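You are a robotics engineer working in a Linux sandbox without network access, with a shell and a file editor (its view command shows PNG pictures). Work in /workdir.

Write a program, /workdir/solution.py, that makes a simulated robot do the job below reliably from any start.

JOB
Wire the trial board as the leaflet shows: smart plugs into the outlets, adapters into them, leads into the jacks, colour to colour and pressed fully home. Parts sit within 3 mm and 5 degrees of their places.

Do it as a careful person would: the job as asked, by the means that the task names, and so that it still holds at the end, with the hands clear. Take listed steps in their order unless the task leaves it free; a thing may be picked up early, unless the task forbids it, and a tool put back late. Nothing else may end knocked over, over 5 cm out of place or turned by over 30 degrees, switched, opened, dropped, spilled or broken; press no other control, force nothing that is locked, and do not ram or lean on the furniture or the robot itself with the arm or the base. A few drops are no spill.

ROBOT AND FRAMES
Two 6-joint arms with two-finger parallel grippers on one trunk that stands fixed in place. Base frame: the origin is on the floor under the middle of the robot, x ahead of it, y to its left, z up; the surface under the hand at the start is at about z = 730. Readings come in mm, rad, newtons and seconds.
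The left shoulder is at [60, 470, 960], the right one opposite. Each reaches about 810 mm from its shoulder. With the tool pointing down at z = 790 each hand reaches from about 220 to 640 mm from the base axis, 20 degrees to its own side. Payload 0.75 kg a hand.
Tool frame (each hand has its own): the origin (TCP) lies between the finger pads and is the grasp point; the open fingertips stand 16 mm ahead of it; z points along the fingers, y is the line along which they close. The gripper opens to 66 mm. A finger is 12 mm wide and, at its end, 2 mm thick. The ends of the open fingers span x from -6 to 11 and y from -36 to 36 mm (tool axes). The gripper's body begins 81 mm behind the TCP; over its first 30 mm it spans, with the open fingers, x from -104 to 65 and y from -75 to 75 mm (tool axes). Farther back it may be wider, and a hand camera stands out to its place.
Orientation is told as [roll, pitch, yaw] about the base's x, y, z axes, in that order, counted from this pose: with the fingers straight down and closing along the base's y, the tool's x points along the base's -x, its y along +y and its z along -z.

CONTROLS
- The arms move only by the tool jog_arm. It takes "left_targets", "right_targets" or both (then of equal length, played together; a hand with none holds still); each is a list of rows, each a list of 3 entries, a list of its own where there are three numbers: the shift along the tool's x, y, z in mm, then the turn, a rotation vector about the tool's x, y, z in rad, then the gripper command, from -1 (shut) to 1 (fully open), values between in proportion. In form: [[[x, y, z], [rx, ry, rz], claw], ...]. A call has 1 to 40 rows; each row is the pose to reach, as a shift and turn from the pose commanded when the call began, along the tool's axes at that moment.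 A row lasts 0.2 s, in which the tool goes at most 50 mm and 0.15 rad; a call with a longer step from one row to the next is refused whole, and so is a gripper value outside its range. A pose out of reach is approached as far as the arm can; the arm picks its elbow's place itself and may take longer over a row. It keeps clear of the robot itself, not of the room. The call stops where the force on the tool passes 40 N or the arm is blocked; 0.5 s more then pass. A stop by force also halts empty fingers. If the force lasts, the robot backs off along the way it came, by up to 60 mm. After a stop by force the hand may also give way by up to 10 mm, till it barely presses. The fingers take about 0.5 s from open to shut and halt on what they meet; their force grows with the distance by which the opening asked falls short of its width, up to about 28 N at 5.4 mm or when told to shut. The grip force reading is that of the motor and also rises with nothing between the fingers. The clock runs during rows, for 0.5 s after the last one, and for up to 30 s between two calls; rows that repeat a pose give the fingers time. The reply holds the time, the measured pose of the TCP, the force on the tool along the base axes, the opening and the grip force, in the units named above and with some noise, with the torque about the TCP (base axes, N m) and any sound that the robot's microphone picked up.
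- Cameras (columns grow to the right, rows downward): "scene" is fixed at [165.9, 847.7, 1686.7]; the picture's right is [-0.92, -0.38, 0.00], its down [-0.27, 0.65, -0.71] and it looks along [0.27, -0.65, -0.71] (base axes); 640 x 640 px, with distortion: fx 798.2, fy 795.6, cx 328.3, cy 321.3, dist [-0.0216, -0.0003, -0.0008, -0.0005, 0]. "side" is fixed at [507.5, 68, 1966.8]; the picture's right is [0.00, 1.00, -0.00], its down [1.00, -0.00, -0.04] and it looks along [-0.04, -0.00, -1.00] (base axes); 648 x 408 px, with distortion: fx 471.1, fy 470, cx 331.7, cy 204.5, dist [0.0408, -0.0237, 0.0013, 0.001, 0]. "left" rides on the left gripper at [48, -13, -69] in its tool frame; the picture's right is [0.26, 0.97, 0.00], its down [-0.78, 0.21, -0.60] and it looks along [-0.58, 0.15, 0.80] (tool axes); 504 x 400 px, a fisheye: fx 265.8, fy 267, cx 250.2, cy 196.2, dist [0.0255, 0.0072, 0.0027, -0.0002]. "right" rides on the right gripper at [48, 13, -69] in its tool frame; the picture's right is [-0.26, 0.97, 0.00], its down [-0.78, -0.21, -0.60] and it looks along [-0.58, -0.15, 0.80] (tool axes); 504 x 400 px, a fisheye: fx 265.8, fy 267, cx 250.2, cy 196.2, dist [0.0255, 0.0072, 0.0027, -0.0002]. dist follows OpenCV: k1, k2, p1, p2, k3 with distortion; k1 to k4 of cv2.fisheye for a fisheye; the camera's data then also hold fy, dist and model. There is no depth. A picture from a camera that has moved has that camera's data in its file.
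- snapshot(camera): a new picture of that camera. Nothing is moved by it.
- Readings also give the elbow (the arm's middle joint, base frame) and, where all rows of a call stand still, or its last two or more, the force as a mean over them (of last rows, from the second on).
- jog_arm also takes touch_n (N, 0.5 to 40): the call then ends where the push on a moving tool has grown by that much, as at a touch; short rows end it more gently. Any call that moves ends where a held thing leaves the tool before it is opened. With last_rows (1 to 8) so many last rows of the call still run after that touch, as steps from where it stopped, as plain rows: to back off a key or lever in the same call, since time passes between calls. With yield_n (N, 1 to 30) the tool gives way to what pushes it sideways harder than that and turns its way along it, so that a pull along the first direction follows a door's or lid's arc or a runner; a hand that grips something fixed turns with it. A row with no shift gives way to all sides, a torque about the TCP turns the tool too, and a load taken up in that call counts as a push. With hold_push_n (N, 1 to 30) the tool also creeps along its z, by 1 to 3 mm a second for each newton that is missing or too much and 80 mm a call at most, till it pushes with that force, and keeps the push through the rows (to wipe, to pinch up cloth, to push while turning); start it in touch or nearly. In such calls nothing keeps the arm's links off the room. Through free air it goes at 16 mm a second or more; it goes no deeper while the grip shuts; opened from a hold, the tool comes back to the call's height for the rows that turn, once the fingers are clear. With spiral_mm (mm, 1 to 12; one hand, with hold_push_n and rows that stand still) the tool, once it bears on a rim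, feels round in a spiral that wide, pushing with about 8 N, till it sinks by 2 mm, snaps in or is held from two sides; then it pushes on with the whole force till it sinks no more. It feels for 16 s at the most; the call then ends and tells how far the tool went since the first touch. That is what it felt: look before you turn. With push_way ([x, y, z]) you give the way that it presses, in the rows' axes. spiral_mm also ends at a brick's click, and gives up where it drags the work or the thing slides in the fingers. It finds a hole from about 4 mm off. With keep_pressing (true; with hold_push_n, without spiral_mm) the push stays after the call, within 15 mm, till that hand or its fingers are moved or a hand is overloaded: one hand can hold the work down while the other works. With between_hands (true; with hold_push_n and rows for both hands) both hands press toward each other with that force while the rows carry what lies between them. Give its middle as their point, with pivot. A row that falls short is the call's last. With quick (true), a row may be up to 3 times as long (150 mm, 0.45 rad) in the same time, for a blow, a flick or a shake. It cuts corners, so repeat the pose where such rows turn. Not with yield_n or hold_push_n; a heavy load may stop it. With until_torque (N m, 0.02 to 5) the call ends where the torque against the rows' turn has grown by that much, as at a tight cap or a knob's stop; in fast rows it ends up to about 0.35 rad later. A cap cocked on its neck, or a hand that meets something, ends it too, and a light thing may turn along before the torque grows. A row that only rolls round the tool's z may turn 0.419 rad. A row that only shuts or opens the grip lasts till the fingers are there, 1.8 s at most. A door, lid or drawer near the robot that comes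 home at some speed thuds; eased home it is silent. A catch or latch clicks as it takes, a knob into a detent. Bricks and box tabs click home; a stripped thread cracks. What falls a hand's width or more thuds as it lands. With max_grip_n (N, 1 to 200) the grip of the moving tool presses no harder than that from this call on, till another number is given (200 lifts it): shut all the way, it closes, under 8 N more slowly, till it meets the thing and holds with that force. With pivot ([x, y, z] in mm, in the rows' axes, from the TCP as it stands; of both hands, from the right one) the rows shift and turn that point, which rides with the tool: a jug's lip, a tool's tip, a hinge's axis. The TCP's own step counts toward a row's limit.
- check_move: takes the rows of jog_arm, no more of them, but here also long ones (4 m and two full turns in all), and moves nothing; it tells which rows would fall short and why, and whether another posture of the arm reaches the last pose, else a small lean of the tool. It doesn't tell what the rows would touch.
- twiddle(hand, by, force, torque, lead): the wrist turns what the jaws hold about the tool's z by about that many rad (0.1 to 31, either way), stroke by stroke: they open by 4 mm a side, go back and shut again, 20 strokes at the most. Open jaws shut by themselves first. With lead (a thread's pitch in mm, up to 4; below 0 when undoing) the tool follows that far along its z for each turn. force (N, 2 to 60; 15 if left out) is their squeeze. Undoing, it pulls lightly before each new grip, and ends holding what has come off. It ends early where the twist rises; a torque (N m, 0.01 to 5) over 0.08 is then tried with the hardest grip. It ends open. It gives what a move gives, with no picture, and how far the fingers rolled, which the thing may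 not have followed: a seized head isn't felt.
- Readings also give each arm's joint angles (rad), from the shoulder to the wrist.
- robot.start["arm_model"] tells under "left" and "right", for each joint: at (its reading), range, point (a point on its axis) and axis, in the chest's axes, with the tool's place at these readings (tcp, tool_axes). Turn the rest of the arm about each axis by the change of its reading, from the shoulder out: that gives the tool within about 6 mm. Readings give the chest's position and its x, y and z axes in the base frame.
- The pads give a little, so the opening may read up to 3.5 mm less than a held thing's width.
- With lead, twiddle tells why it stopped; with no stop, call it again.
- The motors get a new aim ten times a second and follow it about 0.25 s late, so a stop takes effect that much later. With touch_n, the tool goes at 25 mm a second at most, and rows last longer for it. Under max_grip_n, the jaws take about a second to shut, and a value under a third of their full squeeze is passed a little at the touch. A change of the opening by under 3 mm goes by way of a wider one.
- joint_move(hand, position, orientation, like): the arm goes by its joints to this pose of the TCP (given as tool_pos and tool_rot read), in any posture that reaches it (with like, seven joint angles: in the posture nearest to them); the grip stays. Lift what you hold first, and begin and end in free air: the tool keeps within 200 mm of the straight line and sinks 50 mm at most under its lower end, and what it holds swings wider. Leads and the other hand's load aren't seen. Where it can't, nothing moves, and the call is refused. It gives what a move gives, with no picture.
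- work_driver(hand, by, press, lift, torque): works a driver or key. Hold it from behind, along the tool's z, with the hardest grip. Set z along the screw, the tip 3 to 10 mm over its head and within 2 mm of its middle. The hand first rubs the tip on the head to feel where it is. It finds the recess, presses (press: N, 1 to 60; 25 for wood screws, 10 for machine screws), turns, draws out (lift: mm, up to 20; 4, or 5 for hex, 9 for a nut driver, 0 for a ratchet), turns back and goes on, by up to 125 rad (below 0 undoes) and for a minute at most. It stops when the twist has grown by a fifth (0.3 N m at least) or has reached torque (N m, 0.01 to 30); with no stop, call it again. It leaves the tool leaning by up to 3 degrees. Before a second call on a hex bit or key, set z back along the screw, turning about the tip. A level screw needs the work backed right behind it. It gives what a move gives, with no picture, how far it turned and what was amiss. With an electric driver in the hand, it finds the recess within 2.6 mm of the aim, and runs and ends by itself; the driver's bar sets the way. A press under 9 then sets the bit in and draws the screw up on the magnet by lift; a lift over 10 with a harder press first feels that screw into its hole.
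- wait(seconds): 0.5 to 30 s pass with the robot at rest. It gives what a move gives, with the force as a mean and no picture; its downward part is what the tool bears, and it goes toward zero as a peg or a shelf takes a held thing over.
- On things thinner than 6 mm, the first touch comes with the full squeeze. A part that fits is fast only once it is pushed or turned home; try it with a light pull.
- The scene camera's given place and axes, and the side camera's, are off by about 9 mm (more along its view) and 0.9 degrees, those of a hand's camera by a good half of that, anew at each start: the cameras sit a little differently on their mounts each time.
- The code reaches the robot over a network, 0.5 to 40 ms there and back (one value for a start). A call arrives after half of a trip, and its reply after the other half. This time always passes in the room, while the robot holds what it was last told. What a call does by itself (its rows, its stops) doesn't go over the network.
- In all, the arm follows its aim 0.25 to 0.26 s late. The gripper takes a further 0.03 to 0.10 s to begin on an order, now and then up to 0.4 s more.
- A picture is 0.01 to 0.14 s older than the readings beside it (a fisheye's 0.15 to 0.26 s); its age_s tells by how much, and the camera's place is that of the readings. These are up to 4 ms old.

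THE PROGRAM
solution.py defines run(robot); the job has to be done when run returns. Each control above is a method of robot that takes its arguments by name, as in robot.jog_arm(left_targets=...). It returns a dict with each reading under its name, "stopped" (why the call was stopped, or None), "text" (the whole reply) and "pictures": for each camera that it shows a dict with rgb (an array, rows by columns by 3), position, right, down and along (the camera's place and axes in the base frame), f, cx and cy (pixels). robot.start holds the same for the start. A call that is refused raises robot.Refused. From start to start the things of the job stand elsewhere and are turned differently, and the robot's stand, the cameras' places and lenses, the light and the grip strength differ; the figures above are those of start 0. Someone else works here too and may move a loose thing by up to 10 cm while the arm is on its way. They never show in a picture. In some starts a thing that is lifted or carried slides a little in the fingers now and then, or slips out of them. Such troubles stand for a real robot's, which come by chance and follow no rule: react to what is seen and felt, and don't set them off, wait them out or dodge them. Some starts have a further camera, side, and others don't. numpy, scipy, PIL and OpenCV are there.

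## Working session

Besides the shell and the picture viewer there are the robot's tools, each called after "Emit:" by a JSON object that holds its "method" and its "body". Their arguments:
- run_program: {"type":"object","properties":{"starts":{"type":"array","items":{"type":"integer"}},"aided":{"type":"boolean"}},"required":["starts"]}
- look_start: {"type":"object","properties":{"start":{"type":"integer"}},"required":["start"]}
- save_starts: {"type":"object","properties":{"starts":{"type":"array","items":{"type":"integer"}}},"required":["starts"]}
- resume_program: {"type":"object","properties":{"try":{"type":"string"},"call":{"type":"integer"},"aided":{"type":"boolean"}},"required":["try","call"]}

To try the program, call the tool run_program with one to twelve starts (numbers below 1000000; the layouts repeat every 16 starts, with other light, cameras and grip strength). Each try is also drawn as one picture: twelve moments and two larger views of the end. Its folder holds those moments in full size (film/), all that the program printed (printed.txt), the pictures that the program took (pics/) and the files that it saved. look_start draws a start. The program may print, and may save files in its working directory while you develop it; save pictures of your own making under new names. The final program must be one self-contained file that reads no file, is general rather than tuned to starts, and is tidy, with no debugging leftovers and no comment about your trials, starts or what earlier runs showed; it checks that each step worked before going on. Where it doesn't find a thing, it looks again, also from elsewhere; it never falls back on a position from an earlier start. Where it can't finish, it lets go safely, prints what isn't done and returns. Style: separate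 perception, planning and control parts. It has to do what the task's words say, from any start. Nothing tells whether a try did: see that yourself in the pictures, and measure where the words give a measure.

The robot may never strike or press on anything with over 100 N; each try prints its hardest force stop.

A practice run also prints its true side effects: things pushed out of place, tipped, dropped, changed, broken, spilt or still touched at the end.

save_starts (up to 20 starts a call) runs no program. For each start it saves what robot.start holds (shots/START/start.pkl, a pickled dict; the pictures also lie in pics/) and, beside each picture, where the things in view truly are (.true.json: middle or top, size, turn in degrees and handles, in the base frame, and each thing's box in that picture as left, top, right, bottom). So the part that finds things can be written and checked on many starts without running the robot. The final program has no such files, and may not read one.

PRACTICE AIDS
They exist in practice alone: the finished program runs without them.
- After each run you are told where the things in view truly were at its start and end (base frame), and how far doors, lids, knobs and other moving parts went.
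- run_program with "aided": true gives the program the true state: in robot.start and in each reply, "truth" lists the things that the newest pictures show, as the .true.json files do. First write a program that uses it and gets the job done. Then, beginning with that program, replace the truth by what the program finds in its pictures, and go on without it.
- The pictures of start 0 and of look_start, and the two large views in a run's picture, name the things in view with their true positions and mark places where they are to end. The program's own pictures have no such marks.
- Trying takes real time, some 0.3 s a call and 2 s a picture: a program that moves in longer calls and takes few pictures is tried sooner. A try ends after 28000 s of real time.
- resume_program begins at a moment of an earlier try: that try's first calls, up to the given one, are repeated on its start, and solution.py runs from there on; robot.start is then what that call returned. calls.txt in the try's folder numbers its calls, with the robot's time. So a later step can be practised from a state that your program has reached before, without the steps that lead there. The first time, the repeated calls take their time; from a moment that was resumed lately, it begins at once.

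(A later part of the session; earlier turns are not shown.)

```bash
kill -- -$(cat /tmp/bash_jobs.1000/12d622503c99/pid) 2>/dev/null; sleep 1; ps aux | grep python | head; cd /workdir; wc -l src/*.py dev/*; cat dev/t4.py
```

```text
agent     3379  0.0  0.0   4320  2692 ?        S    01:15   0:00 grep python
      160 src/a_geometry.py
      142 src/b_shapes.py
      159 src/c_models.py
      289 src/d_vision.py
      173 src/e_kinematics.py
       49 src/f_eyes.py
      244 src/g_world.py
      184 src/h_planner.py
      116 src/k_arm.py
       73 src/l_hand.py
      257 src/m_job.py
       35 dev/ba0.py
       22 dev/ba1.py
    86150 dev/boardviews.pkl
    68684 dev/boardviews2.pkl
        4 dev/brief.sh
       31 dev/c1.py
        8 dev/c2.py
       31 dev/c3.py
       15 dev/c4.py
       45 dev/c5.py
       14 dev/c6.py
       15 dev/crop.py
       22 dev/e1.py
       43 dev/e2.py
       29 dev/e3.py
       25 dev/e4.py
       14 dev/e5.py
       15 dev/e6.py
       25 dev/e7.py
       16 dev/e8.py
        5 dev/e9.py
       40 dev/geom.py
       25 dev/geom2.py
        8 dev/heard.py
       59 dev/hooks.py
       21 dev/k1.py
       14 dev/k2.py
       34 dev/lib.py
        3 dev/mk.sh
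       13 dev/mont.py
        0 dev/old
       13 dev/rec.py
       44 dev/refine.py
       11 dev/show.py
       21 dev/t1.py
       12 dev/t2.py
       15 dev/t3.py
       24 dev/t4.py
       15 dev/t5.py
        6 dev/txt.py
       39 dev/xbase.py
       27 dev/zoom.py
   157538 total
exec(open('dev/lib.py').read())
def ypr(T):
    z=T[:3,2];return f"{np.degrees(np.arccos(-z[2])):.0f}"
for n in map(int,sys.argv[1:]):
    s=pickle.load(open(f'shots/{n}/start.pkl','rb'));W=World(s);W.calibration.board=shift(502,130 if n==1 else 30,730);T={}
    for f in glob.glob(f'shots/{n}/pics/*.true.json'):
        for t in json.load(open(f))['things']:T[t['name']]=t
    for p in W.parts:
        if p.name not in T: continue
        t=T[p.name];k=p.kind;R=turn(EZ,(t['yaw']+(-90 if k is BARREL_PLUG else 90))*DEG)
        p.pose=shift(*t['centre'][:2],0)@R@(shift(-k.middle[0],0,751) if k.holder else k.on_table[0]);p.holder=p.pose if k.holder else None
    print('start',n)
    for p in W.parts:
        if p.pose is None: continue
        t=time.time();o=p.name[:9]
        try:
            G=GraspPlan(W,p,False);place=p.pose
            while place is not None:
                h,g,w=G.pick(place);o+=f" {h[0]} p{np.degrees(np.arctan2(g[0,2],-g[2,2])):.0f}{'' if g[1,1]>.9 else '*'} tilt{ypr(place@g)} sp{G.models[HANDS.index(h)].linkage.spare_reach(place@g):.0f}"
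                place=G.next_stop(h,g,w)
                if place is not None:o+=f" ->[{place[0,3]:.0f},{place[1,3]:.0f} y{heading(place)/DEG:.0f} x^{np.degrees(np.arcsin(place[2,0])):.0f} tilt{ypr(place@g)}]"
            o+=f" seat sp{G.models[HANDS.index(h)].linkage.spare_reach(W.board@p.socket()@g):.0f}"
        except Trouble as e:o+=str(e)
        print('  ',o,round(time.time()-t,1));p.plugged=Truewc: dev/old: Is a directory
```

```bash
cd /workdir; cat src/a_*.py src/b_*.py src/c_*.py
```

```text
from functools import lru_cache

import numpy as np
import cv2
from scipy.spatial import ConvexHull
from scipy.spatial.transform import Rotation

# =============================================================================
# Geometry (mm, rad; poses are 4x4 matrices)
# =============================================================================

DEG = np.pi / 180
EX, EY, EZ = np.eye(3)
TOOL_DOWN = np.diag([-1.0, 1.0, -1.0])


def pose(rot=None, pos=(0, 0, 0)):
    T = np.eye(4)
    if rot is not None:
        T[:3, :3] = rot
    T[:3, 3] = pos
    return T


def shift(x=0.0, y=0.0, z=0.0):
    return pose(None, (x, y, z))


def rot_exp(vector):
    return cv2.Rodrigues(np.asarray(vector, float))[0]


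def rot_log(rot):
    return Rotation.from_matrix(rot).as_rotvec()


def turn(axis, angle):
    return pose(rot_exp(axis * angle))


def inv(T):
    """Inverse of a pose, or of each of many."""
    out = np.array(T, float)
    out[..., :3, :3] = np.swapaxes(T[..., :3, :3], -1, -2)
    out[..., :3, 3] = -(out[..., :3, :3] @ T[..., :3, 3:])[..., 0]
    return out


def apply(T, points):
    return np.asarray(points, float) @ T[:3, :3].T + T[:3, 3]


def twist_pose(twist):
    """Pose from [shift, rotation vector]."""
    return pose(rot_exp(twist[3:]), twist[:3])


def pose_twist(T):
    return np.r_[T[:3, 3], rot_log(T[:3, :3])]


def heading(T):
    return np.arctan2(T[1, 0], T[0, 0])


def wrap(angle):
    return (angle + np.pi) % (2 * np.pi) - np.pi


def norm(v):
    return np.linalg.norm(v, axis=-1)


def dot(a, b):
    return (a * b).sum(-1)


def unit(v):
    return v / np.maximum(norm(v), 1e-12)[..., None]


def blend(A, B, share):
    """Pose that lies the given share of the way from A to B."""
    return A @ twist_pose(share * pose_twist(inv(A) @ B))


def separation(A, B):
    """Distance and angle between two poses."""
    twist = pose_twist(inv(A) @ B)
    return norm(twist[:3]), norm(twist[3:])


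class Lens:
    """Maps points in a camera's own axes to pixels and back."""

    def __init__(self, picture):
        self.focal = np.array([picture["f"], picture.get("fy", picture["f"])], float)
        self.centre = np.array([picture["cx"], picture["cy"]], float)
        self.dist = np.asarray(picture.get("dist", np.zeros(5)), float)
        self.fisheye = picture.get("model") == "fisheye"
        self.height, self.width = picture["rgb"].shape[:2]

    def project(self, points):
        x, y, z = points[..., 0], points[..., 1], points[..., 2]
        k = self.dist
        if self.fisheye:
            r = np.maximum(np.hypot(x, y), 1e-9)
            angle = np.arctan2(r, z)
            a2 = np.minimum(angle * angle, 2.5)
            gain = angle * (1 + a2 * (k[0] + a2 * (k[1] + a2 * (k[2] + a2 * k[3])))) / r
            u, v = x * gain, y * gain
        else:
            z = np.maximum(z, 1e-3)
            x, y = x / z, y / z
            r2 = np.minimum(x * x + y * y, 1.5)
            gain = 1 + r2 * (k[0] + r2 * (k[1] + r2 * k[4]))
            u = x * gain + 2 * k[2] * x * y + k[3] * (r2 + 2 * x * x)
            v = y * gain + 2 * k[3] * x * y + k[2] * (r2 + 2 * y * y)
        return np.stack([u, v], -1) * self.focal + self.centre

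    def rays(self, pixels):
        goal = (np.asarray(pixels, float) - self.centre) / self.focal
        guess = goal.copy()
        for _ in range(8):
            r = np.maximum(norm(guess), 1e-9)[..., None]
            if self.fisheye:
                ray = np.concatenate([guess / r * np.sin(r), np.cos(r)], -1)
            else:
                ray = np.concatenate([guess, np.ones_like(r)], -1)
            guess = guess + goal - (self.project(ray) - self.centre) / self.focal
        return unit(ray)

    def coarse_rays(self):
        """Rays through every fourth pixel."""
        u, v = np.meshgrid(np.arange(1.5, self.width, 4), np.arange(1.5, self.height, 4))
        return self.rays(np.stack([u, v], -1))

    def contains(self, pixels, margin=0):
        u, v = pixels[..., 0], pixels[..., 1]
        return (u >= margin) & (u <= self.width - 1 - margin) & (v >= margin) & (v <= self.height - 1 - margin)


def told_camera_pose(picture):
    axes = np.column_stack([picture["right"], picture["down"], picture["along"]])
    return pose(Rotation.from_matrix(axes).as_matrix(), picture["position"])


def read_tool_pose(reply, hand):
    rot = Rotation.from_euler("xyz", reply[hand + "_tool_rot"]).as_matrix()
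    return pose(rot @ TOOL_DOWN, reply[hand + "_tool_pos"])


class Trouble(Exception):
    """A step did not work out; the caller decides whether to try again."""


class Blocked(Trouble):
    """The robot stopped a move."""


# =============================================================================
# Shapes: every thing is a set of convex solids with a material each
# =============================================================================

COLOURS = ("blue", "red", "green")

# Colour of a face that is turned upward, as a multiple of the table's grey.
LOOKS = {
    "table": (0.88, 0.88, 0.88), "white": (1.39, 1.37, 1.33), "grey": (1.1, 1.1, 1.12),
    "slate": (0.5, 0.5, 0.52), "black": (0.26, 0.25, 0.25), "hole": (0.25, 0.25, 0.25),
    "finger": (0.3, 0.3, 0.3), "metal": (0.9, 0.9, 0.9), "wood": (1.16, 1.01, 0.8),
    "brown": (0.55, 0.43, 0.34), "red": (1.1, 0.33, 0.3), "green": (0.42, 0.78, 0.42),
    "blue": (0.38, 0.56, 0.96), "button": (1.05, 1.08, 1.12),
}
MATERIALS = list(LOOKS)
LOOK_TABLE = np.array([LOOKS[m] for m in MATERIALS])
# Materials that can be told from the table by a single pixel.
TELLING = COLOURS + ("white", "black", "hole", "wood", "brown")


class Solid:
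    """Convex hull of some corners; 'lines' are the edges worth matching in a picture."""

    def __init__(self, corners, material, lines=(), decal=False):
        self.corners = np.asarray(corners, float)
        self.material = MATERIALS.index(material)
        self.lines = list(lines)
        self.decal = decal
        planes = ConvexHull(self.corners).equations
        self.planes = planes[np.sort(np.unique(np.round(planes, 4) + 0.0, axis=0, return_index=True)[1])]


def loft(first, second, material, rims=(0, 1), sides=True, decal=False):
    """Solid between two outlines of equally many points."""
    lines = list(zip(first, second)) if sides else []
    for rim in rims:
        outline = (first, second)[rim]
        lines += list(zip(outline, np.roll(outline, 1, 0)))
    return Solid(np.r_[first, second], material, lines, decal)


def rectangle(xs, ys, z, radius=0.0):
    points = []
    for k, (x, y) in enumerate(((xs[1] - radius, ys[1] - radius), (xs[0] + radius, ys[1] - radius),
                                (xs[0] + radius, ys[0] + radius), (xs[1] - radius, ys[0] + radius))):
        for angle in (k + np.linspace(0, 1, 4 if radius else 1)) * np.pi / 2:
            points.append((x + radius * np.cos(angle), y + radius * np.sin(angle), z))
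    return np.array(points)


def circle(x, y, z, radius, count=10):
    """Outline of a circle that stands square to the x axis."""
    angles = np.arange(count) * 2 * np.pi / count
    return np.column_stack([np.full(count, x), y + radius * np.cos(angles), z + radius * np.sin(angles)])


def span(middle, half):
    return middle - half, middle + half


def block(xs, ys, zs, material, radius=0.0, rims=(0, 1), sides=True):
    return loft(rectangle(xs, ys, zs[0], radius), rectangle(xs, ys, zs[1], radius), material, rims, sides)


def decal(xs, ys, z, material, radius=0.0):
    return loft(rectangle(xs, ys, z - 0.1, radius), rectangle(xs, ys, z + 0.05, radius), material, (1,), False, True)


class Shape:
    """A rigid thing: casts rays and offers sample points along its edges."""

    def __init__(self, solids, spacing=2.0):
        self.solids = solids
        self.planes = np.concatenate([s.planes for s in solids]).astype(np.float32)
        counts = [len(s.planes) for s in solids]
        self.first_plane = np.r_[0, np.cumsum(counts)[:-1]]
        self.plane_owner = np.repeat(np.arange(len(solids)), counts)
        self.materials = np.array([s.material for s in solids])
        self.corners = np.concatenate([s.corners for s in solids])
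        self.low, self.high = self.corners.min(0), self.corners.max(0)
        self.middle = (self.low + self.high) / 2
        self.radius = norm(self.corners - self.middle).max()
        points, steps, owners = [np.zeros((0, 3))], [np.zeros((0, 3))], []
        for index, solid in enumerate(solids):
            for start, end in solid.lines:
                start, end = np.asarray(start, float), np.asarray(end, float)
                count = max(1, int(round(norm(end - start) / spacing)))
                points.append(start + (np.arange(count)[:, None] + 0.5) / count * (end - start))
                steps.append(np.tile((end - start) / count, (count, 1)))
                owners += [index] * count
        self.edge_points, self.edge_steps = np.concatenate(points), np.concatenate(steps)
        self.edge_owner = np.array(owners, int)
        self._skin = None

    def skin(self):
        """Sample points on the outer faces: places, normals, areas and materials."""
        if self._skin is None:
            random = np.random.default_rng(1)
            parts = []
            for solid in self.solids:
                if MATERIALS[solid.material] not in TELLING:
                    continue
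                hull = ConvexHull(solid.corners)
                triangles = solid.corners[hull.simplices]
                areas = norm(np.cross(triangles[:, 1] - triangles[:, 0], triangles[:, 2] - triangles[:, 0]))
                count = int(np.clip(hull.area ** 0.5 * 1.2, 8, 110))
                chosen = np.searchsorted(np.cumsum(areas) / areas.sum(), (np.arange(count) + 0.5) / count)
                places = (random.dirichlet((1, 1, 1), count)[:, :, None] * triangles[chosen]).sum(1)
                normals = hull.equations[chosen, :3]
                bare = self.clearance(places + 0.02 * normals) > 0
                parts.append((places[bare], normals[bare], np.full(bare.sum(), hull.area / count),
                              np.full(bare.sum(), solid.material)))
            self._skin = [np.concatenate(column) for column in zip(*parts)]
        return self._skin

    def cast(self, origin, rays):
        """For each ray: distance (inf for a miss), the solid that it meets and the normal there."""
        depth = np.full(len(rays), np.inf)
        solid = np.zeros(len(rays), int)
        normal = np.zeros((len(rays), 3))
        to_middle = self.middle - origin
        near = np.flatnonzero(to_middle @ to_middle - np.maximum(rays @ to_middle, 0) ** 2 < self.radius ** 2)
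        if len(near):
            slope = self.planes[:, :3] @ rays[near].T.astype(np.float32)
            slope[np.abs(slope) < 1e-9] = 1e-9
            at = -(self.planes[:, :3] @ origin.astype(np.float32) + self.planes[:, 3])[:, None] / slope
            entries = np.where(slope < 0, at, -np.inf)
            enter = np.maximum.reduceat(entries, self.first_plane)
            leave = np.minimum.reduceat(np.where(slope > 0, at, np.inf), self.first_plane)
            enter[(enter > leave) | (enter <= 0)] = np.inf
            solid[near] = first = enter.argmin(0)
            depth[near] = enter.min(0)
            entries[self.plane_owner[:, None] != first] = -np.inf
            normal[near] = self.planes[entries.argmax(0), :3]
        return depth, solid, normal

    def clearance(self, points):
        """Lower bound of each point's distance from the shape; below zero inside it."""
        heights = self.planes[:, :3] @ points.T.astype(np.float32) + self.planes[:, 3:]
        return np.maximum.reduceat(heights, self.first_plane).min(0)


# =============================================================================
# Models of the things. Blades point down and barrel tips along +x; a plug's
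# origin is where it bears on its socket, and a socket's origin is that point too.
# =============================================================================

TABLE_Z = 730.0
OUTLETS = {colour: shift(0, y, 40.0) for colour, y in zip(("blue", "red", "green"), (-65, 0, 65))}
JACKS = {colour: shift(-4.75, y, 41.3) for colour, y in zip(("blue", "green", "red"), (-124, -174, -224))}


def slots(x, y, z):
    return [decal(span(x, 4.5), span(y - 6.35, 2.2), z, "hole"), decal(span(x, 5.3), span(y + 6.35, 2.2), z, "hole")]


def board_shape():
    """The board, about the point of the table that lies under its middle outlet."""
    solids = [block((-50, 59.3), (-264.7, 109.5), (0, 11.4), "wood"),
              block(span(0, 35.2), span(0, 96.5), (11.4, 17.9), "slate", 3, rims=(0,)),
              block((7.3, 51.8), (-247.4, -100.7), (11.4, 60.3), "grey", rims=(1,))]
    for colour in COLOURS:
        y = OUTLETS[colour][1, 3]
        solids += [block(span(0, 33.9), span(y, 29.8), (17.9, 39), "white", 2.7, rims=(1,)),
                   decal((-46.9, -37.3), span(y, 24), 11.4, colour)] + slots(0, y, 39)
        x, y, z = JACKS[colour][:3, 3]
        solids += [block((x, 7.3), span(y, 15.55), span(41.2, 15.45), colour),
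                   loft(circle(x + 0.1, y, z, 4.1), circle(x - 0.05, y, z, 4.1), "hole", (1,), False, True)]
    return Shape(solids, 2.5)


def blades():
    return [block(span(0, 3.2), span(y, 0.75), (-16, 0), "metal", rims=(), sides=False) for y in (-6.35, 6.35)]


def banded_case(xs, half_width, levels, radius, proud, bevel, material, colour):
    """A rounded case with a bevelled top and a coloured band that stands a little proud of it."""
    ys, wider = span(0, half_width), np.array([-1, 1])
    cap = [rectangle(xs, ys, levels[2], radius), rectangle(xs, ys, levels[3] - bevel, radius),
           rectangle(xs - bevel * wider, ys - bevel * wider, levels[3], radius - bevel)]
    lines = list(zip(cap[0], cap[1])) + [line for rim in cap for line in zip(rim, np.roll(rim, 1, 0))]
    return [block(xs, ys, levels[:2], material, radius),
            block(xs + proud * wider, ys + proud * wider, levels[1:3], colour, radius + proud),
            Solid(np.concatenate(cap), material, lines)]


def smart_plug_solids(colour):
    return (banded_case((-36, 26), 17.95, (0.1, 3.9, 29, 36), 4.7, 0.05, 0.2, "white", colour) + slots(0, 0, 36)
            + [decal((-32.2, -23.9), span(0, 9.05), 36, "button", 2)] + blades())


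def adapter_solids(colour):
    return (banded_case((-35.5, 19.8), 15.35, (0.4, 4.65, 25.8, 32), 3.6, 0.2, 1.4, "black", colour)
            + [decal((-29.7, 6.6), span(0, 12), 32, colour),
               loft(circle(-35.7, 0, 19.05, 4), circle(-46.5, 0, 19.05, 1.95), "black", (0,))] + blades())


def barrel_plug_solids(colour):
    sections = [rectangle(span(0, 6.5), span(0, 6.5), x, 1.9)[:, [2, 0, 1]] for x in (-27.3, 0)]
    return [loft(*sections, colour), loft(circle(-27.3, 0, 0, 4.3), circle(-37.8, 0, 0, 2.4), colour, (1,)),
            loft(circle(0, 0, 0, 2.85), circle(9.7, 0, 0, 2.85), "metal", (1,)),
            loft(circle(-37.8, 0, 0, 1.45), circle(-42, 0, 0, 1.45), "black", ())]


def box_points(box, counts=(3, 3, 3)):
    return np.stack(np.meshgrid(*map(np.linspace, box[0], box[1], counts)), -1).reshape(-1, 3)


def headed(poses, degrees):
    """Each of the poses turned about the upright by each of the angles."""
    return np.array([turn(EZ, angle * DEG) @ T for T in poses for angle in degrees])


class Kind:
    """One sort of plug.

    case: its box without prongs; way, prong: direction and length of the push into its socket;
    forces: the pushes (N) with which it is pressed home, one after the other;
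    downs: the directions, in its own axes, that point down when it lies on the table, the usual ones first;
    pinches: closing axes, each with the point that comes to 'pad' in the tool's axes;
    holder: the block that it stands in.
    """

    def __init__(self, name, solids, case, way, prong, forces, downs, pinches, pad, holder=None):
        self.name, self.way, self.prong, self.forces, self.pinches = name, way, prong, forces, pinches
        self.shapes = {colour: Shape(solids(colour), 1.5) for colour in COLOURS}
        self.pad = np.array(pad, float)
        self.case = np.array(case, float).T
        self.middle = self.case.mean(0)
        self.bulk = np.array([self.shapes["red"].low, self.shapes["red"].high])
        self.outline = np.r_[box_points(self.case), [prong * way]]
        self.holder = holder and Shape([block(*holder, (-21, 0), "brown", rims=(), sides=False)])
        self.on_table = [self.resting(unit(np.array(down, float))) for down in downs]
        self.lying_poses = headed(self.on_table, range(0, 360, 15))
        self.leaning_poses = headed([self.resting(down) for down in unit(box_points([[-1] * 3, [1] * 3], (4, 4, 4)))], range(0, 360, 20))
        self.usual_poses = headed([shift(-self.middle[0], 0, TABLE_Z + 21)], range(-60, 61, 12)) if holder else self.lying_poses

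    def resting(self, down):
        """Pose on the table with the case's middle over the base frame's origin."""
        axis = np.cross(down, -EZ) if abs(down[2]) < 0.999 else EY
        T = turn(unit(axis), np.arccos(-down[2])) @ shift(*-self.middle)
        return shift(z=TABLE_Z - apply(T, self.shapes["red"].corners)[:, 2].min()) @ T

    def righted(self, T):
        """Of the poses that look like this one, the most upright."""
        quarters = range(4 if self.way[0] else 1)
        return max((T @ turn(EX, quarter * 90 * DEG) for quarter in quarters), key=lambda T: T[2, 2])

    def tip(self, lie):
        """For a pose in the socket's axes: the offset of the prongs' tip across the mouth, and its distance from it."""
        point = apply(lie, self.prong * self.way)
        return point - (point @ self.way) * self.way, -point @ self.way

    def entered(self, lie):
        miss, distance = self.tip(lie)
        return distance < -2 and norm(miss) < 5

    def gap(self, lie):
        """How far it is from being home."""
        return -lie[:3, 3] @ self.way


SMART_PLUG = Kind("smart plug", smart_plug_solids, ((-36, 26), (-18, 18), (0, 36)), -EZ, 16, (12, 19, 25, 28, 28, 31),
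                  [(16, 0, -22), (-16, 0, -32), EY, -EY, EZ, EX, -EX],
                  [(EY, (0, 0, 18)), (EY, (-20, 0, 20)), (EZ, (-17, 0, 18))], (3, 0, 8), (span(0, 45), span(0, 35)))
ADAPTER = Kind("adapter", adapter_solids, ((-35.7, 20), (-15.5, 15.5), (0, 32)), -EZ, 16, (12, 19, 25, 28, 28, 31),
               [(16, 0, -16.5), (-16, 0, -31.5), EY, -EY, EZ, EX],
               [(EY, (0, 0, 16)), (EY, (-12, 0, 18)), (EY, (-24, 0, 20)), (EZ, (-17, 0, 16))],
               (3, 0, 8), (span(0, 30), span(0, 42)))
BARREL_PLUG = Kind("barrel plug", barrel_plug_solids, ((-27.3, 0), (-6.5, 6.5), (-6.5, 6.5)), EX, 9.7, (4, 8, 12, 16, 19, 22),
                   [-EZ], [(EY, (-15, 0, 0.5))], (3, 0, 12.5))
KINDS = (SMART_PLUG, ADAPTER, BARREL_PLUG)


def finger_solids(side, gap):
    """One finger in the tool's axes: a wedge, its knuckle and its root."""
    def place(points):
        return (np.array(points, float) + (0, gap / 2, 0)) * (1, side, 1)

    tip = place([(8.2, 0, 18), (-0.8, 0, 18), (8.2, 1, 18), (-0.8, 1, 18)])
    heel = place([(19.4, 4.7, -35), (-25.8, 6.2, -49.4), (19.4, 21.7, -35), (-25.8, 24, -49.4)])
    root = place([(x, y, -55) for x in (-24.3, 19.3) for y in (6.6, 24.3)])
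    lines = [(tip[0], tip[1]), (tip[1], 0.2 * tip[1] + 0.8 * heel[1]), (tip[2], 0.1 * tip[2] + 0.9 * heel[2])]
    angles = np.arange(12) * np.pi / 6
    knuckle = [place([(19.7 + 9.5 * np.cos(a), y, -46 + 9.5 * np.sin(a)) for a in angles]) for y in (5.5, 24)]
    return [Solid(np.r_[tip, heel, root], "finger", lines), loft(*knuckle, "finger", (), False),
            Solid(place([(x, y, z) for x in (-20.3, 19.3) for y in (6.6, 24.5) for z in (-81, -55)]), "finger")]


@lru_cache(maxsize=None)
def fingers_shape(gap):
    return Shape(finger_solids(1, gap) + finger_solids(-1, gap), 1.0)


BOARD = board_shape()
BOARD_BOXES = np.array([[(-50, -265, 0), (60, 110, 11.5)], [(-35, -96.5, 0), (35, 96.5, 39)],
                        [(7, -248, 0), (52, -100, 60.5)], [(-5, -240, 25), (8, -108, 57)]])
HANGING_LEAD = np.array([(-110, -12, -75), (-45, 12, 20)])
PLINTH = np.array([(-400, -900, 0), (185, 900, 835)])
```

```bash
cd /workdir; cat src/h_*.py
```

```text
# =============================================================================
# Planning: grasps, hand-overs and paths
# =============================================================================

APPROACH = 45.0  # a grasp is looked at from this far back along the fingers
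SPARE_OPENING = 18.0


def hand_points(gap):
    """Points on the fingers, the gripper's body and the camera, in the tool's axes."""
    depths, sections = [-81, -35, 18], np.array([[-26, 29, 6.6, 24.5], [-21, 29, 4.7, 24], [-1, 8, 0, 1]])
    points = []
    for z in (18, 12, 6, 0, -8, -16, -25, -35, -48, -62):
        back, front, inner, outer = (np.interp(z, depths, column) for column in sections.T)
        points += [(x, side * (gap / 2 + y), z) for side in (1, -1)
                   for x, y in ((back, outer), ((back + front) / 2, outer), (front, outer), (front, inner), (back, inner))]
    return np.r_[points, box_points([(-104, -75, -140), (65, 75, -81)], (6, 6, 2)),
                 box_points([(35, -32, -81), (68, 32, -62)], (2, 3, 2))]


def looking_pose(position, pitch, yaw=0.0):
    """Tool pose with the fingers leaning ahead by 'pitch' degrees and the camera behind them."""
    return pose(rot_exp(EZ * yaw * DEG) @ rot_exp(-EY * pitch * DEG) @ TOOL_DOWN, position)


def moved_by(poses, step):
    """The poses shifted by a step along the base axes."""
    out = np.array(poses)
    out[..., :3, 3] += step
    return out


@lru_cache(maxsize=None)
def grasps_of(kind):
    """Tool poses in a part's axes, and the width that each grips."""
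    poses, widths = [], []
    for axis, point in kind.pinches:
        for y in (axis, -axis):
            for angle in np.arange(48) * 7.5 * DEG:
                z = rot_exp(axis * angle) @ EX
                rot = np.column_stack([np.cross(y, z), y, z])
                poses.append(pose(rot, point - rot @ kind.pad))
                widths.append(axis @ (kind.case[1] - kind.case[0]))
    return np.array(poses), np.array(widths)


def posture_cost(model, tools):
    """How awkward each tool pose is for an arm; infinite where it can't be had."""
    linkage = model.linkage
    angles, spare = model.angles(tools), linkage.spare_reach(tools)
    room = np.minimum(angles - linkage.limits[0], linkage.limits[1] - angles).min(-1)
    tilt = np.arccos(np.clip(-tools[..., 2, 2], -1, 1))
    cost = (2 * np.maximum(1 - spare / 45, 0) ** 2 + (tilt / (45 * DEG)) ** 4 + 0.1 * tilt
            + 3 * np.maximum(0.6 - angles[..., 4], 0) + 2 * np.maximum(0.4 - room, 0) + 0.03 * angles[..., 5] ** 2)
    return np.where((spare > 7) & (room > 0.1) & (angles[..., 4] > 0.2) & (tilt < 58 * DEG), cost, np.inf)


def viewpoints(world, point):
    """Hands and tool poses from which to look at a point: the easiest first, each from another side."""
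    tools = np.array([looking_pose(point, pitch, yaw) @ shift(z=-115) for pitch in (-15, 5, 20, 35, 50) for yaw in range(-90, 91, 30)])
    tools = tools[Obstacles(world, leads=True).clearance(tools, hand_points(66)) > 12]
    costs = [posture_cost(world.calibration.arms[hand], tools) for hand in HANDS]
    chosen = []
    for hand, index in zip(*np.unravel_index(np.argsort(costs, None), np.shape(costs))):
        if np.isfinite(costs[hand][index]) and all(separation(tools[index], tool)[1] > 50 * DEG for _, tool in chosen):
            chosen.append((HANDS[hand], tools[index]))
    return chosen[:3]


class GraspPlan:
    """The cheapest way to get one part into its socket, with stops on the table for a new grip if need be."""

    STOP = 2.0

    def __init__(self, world, part, anyhow):
        self.world, self.part, self.kind = world, part, part.kind
        self.models = [world.calibration.arms[hand] for hand in HANDS]
        self.obstacles = Obstacles(world, part)
        self.grasps, self.widths = grasps_of(part.kind)
        self.stations = self.free_stations(part.kind.on_table if anyhow else part.kind.on_table[:2])
        at_station = self.rest_cost(self.stations, self.grasps, self.widths, thrifty=True)
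        self.to_go = self.at_seat = self.seat_cost(self.grasps, self.widths)
        detour = 0.5 * (1 - self.stations[:, 0, 0])
        for _ in range(2):
            self.station_to_go = (at_station + self.to_go[:, None]).min((0, 2)) + self.STOP + detour
            self.to_go = np.minimum(self.to_go, (at_station + self.station_to_go[:, None]).min(1))

    def free_stations(self, rests):
        """Poses in which the part could lie on free table between the arms."""
        spots = np.array([shift(x, y, 0) for x in range(290, 441, 35) for y in range(-120, 121, 40)])
        room = Obstacles(self.world, self.part, leads=True).clearance(spots, np.array([[0, 0, TABLE_Z + 5]]), table=False)
        spots = spots[room > min(85, room.max() - 15)]
        spots = spots[::max(1, len(spots) // 9)]
        return (spots[:, None] @ headed(rests, range(0, 360, 20))).reshape(-1, 4, 4)

    def path_cost(self, paths, widths, thrifty=False):
        """For each hand and each row of tool poses: the worst posture, or infinite where anything is in the way."""
        cost = np.full((len(HANDS), len(paths)), np.inf)
        upright = np.flatnonzero(paths[:, 0, 2, 2] < -0.5)
        for hand, model in enumerate(self.models):
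            cost[hand, upright] = posture_cost(model, paths[upright]).max(1)
        for width in np.unique(widths):
            rows = np.flatnonzero(np.isfinite(cost.min(0)) & (widths == width))
            points = hand_points(width + SPARE_OPENING)
            if thrifty:
                points, checked = points[ConvexHull(points).vertices], paths[rows, :1]
            else:
                checked = paths[rows]
            if len(rows):
                flat = checked.reshape(-1, 4, 4)
                room = self.obstacles.clearance(flat, points, table=False).reshape(len(rows), -1).min(1)
                height = (paths[rows, 0, 2, :3] @ points.T + paths[rows, 0, 2, 3:] - TABLE_Z - 10 * (points[:, 2] < -50)).min(1)
                cost[:, rows] += np.where((room > 0) & (height > -1), 2 * np.maximum(1 - room / 8, 0), np.inf)
        return cost

    def rest_cost(self, places, grasps, widths, thrifty=False):
        """Cost of taking the part from each place, or of leaving it there, for each hand and grasp."""
        tools = (places[:, None] @ grasps).reshape(-1, 4, 4)
        paths = np.stack([tools, tools @ shift(z=-APPROACH), moved_by(tools, 25 * EZ)], 1)
        cost = self.path_cost(paths, np.tile(widths, len(places)), thrifty).reshape(len(HANDS), len(places), -1)
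        return cost + 0.01 * norm(grasps[:, :3, :3] @ self.kind.pad + grasps[:, :3, 3] - self.kind.middle)

    def seat_cost(self, grasps, widths):
        """Cost of the insertion for each hand and grasp; the camera has to look on from the robot's side."""
        socket = self.world.board @ self.part.socket()
        tools = socket @ grasps
        paths = np.stack([tools, tools @ shift(z=-APPROACH),
                          moved_by(tools, -(self.kind.prong + 18) * socket[:3, :3] @ self.kind.way)], 1)
        pitch = np.arctan2(grasps[:, 0, 2], -grasps[:, 2, 2])
        usable = (grasps[:, 1, 1] > 0.9) & (pitch > -20 * DEG)
        lever = norm(np.cross(grasps[:, :3, :3] @ self.kind.pad + grasps[:, :3, 3], self.kind.way))
        cost = 0.5 * ((pitch - 15 * DEG) / (30 * DEG)) ** 2 + (lever / 11) ** 2
        return self.path_cost(paths, widths) + np.where(usable, cost, np.inf)

    def pick(self, place):
        """The hand, grasp and width with which to take the part from this place."""
        cost = self.at_seat if self.part.plugged else self.rest_cost(place[None], self.grasps, self.widths)[:, 0] + self.to_go
        hand, grasp = np.unravel_index(cost.argmin(), cost.shape)
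        if not np.isfinite(cost[hand, grasp]):
            raise Trouble("no way to grasp the " + self.part.name)
        return HANDS[hand], self.grasps[grasp], self.widths[grasp]

    def next_stop(self, hand, grasp, width):
        """Where to put down the part that is held so, or None where it can go straight into its socket."""
        row, grasps, widths = HANDS.index(hand), grasp[None], np.array([width])
        by_station = self.rest_cost(self.stations, grasps, widths)[row, :, 0] + self.station_to_go
        direct = self.seat_cost(grasps, widths)[row, 0]
        if not np.isfinite(min(direct, by_station.min())):
            raise Trouble("no way to put down the " + self.part.name)
        return None if direct < by_station.min() + 1 else self.stations[by_station.argmin()]


def raised(linkage, tool, height):
    """The tool pose lifted to a height, and drawn toward the shoulder as far as the arm's reach asks."""
    tool = moved_by(tool, max(height - tool[2, 3], 0) * EZ)
    wrist, reach = linkage.to_wrist(tool), linkage.upper_arm + linkage.forearm - 12
    share = np.sqrt(max(reach ** 2 - wrist[2] ** 2, 0)) / norm(wrist[:2])
    return moved_by(tool, min(share - 1, 0) * wrist * (1, 1, 0))


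def route(model, obstacles, points, start, goal):
    """Postures that lead from one posture to another, going only as high as the obstacles ask."""
    ends = model.tool(np.array([start, goal]))
    end_room = obstacles.clearance(ends, points)
    best, best_lack = None, np.inf
    for height in (None, 790, 815, 840, 865, 890, 920, 960):
        path = [start, goal]
        if height:
            path[1:1] = [model.angles(raised(model.linkage, end, height)) for end in ends if end[2, 3] < height - 3]
        if norm(ends[0, :2, 3] - ends[1, :2, 3]) > 70 and max(height or 0, ends[:, 2, 3].min()) < 790:
            continue
        tools = model.tool(np.concatenate([np.linspace(a, b, int(np.abs(b - a).max() / 0.03) + 3) for a, b in zip(path, path[1:])]))
        from_ends = norm(tools[:, None, :2, 3] - ends[:, :2, 3])
        wanted = np.minimum((end_room - 3 + 0.2 * from_ends).min(1), 20)
        lack = (wanted - obstacles.clearance(tools, points)).max()
        if lack <= 0:
            return path[1:]
        if lack < best_lack - 2:
            best, best_lack = path[1:], lack
    if best_lack > 15:
        raise Trouble("no free path")
    return best
```

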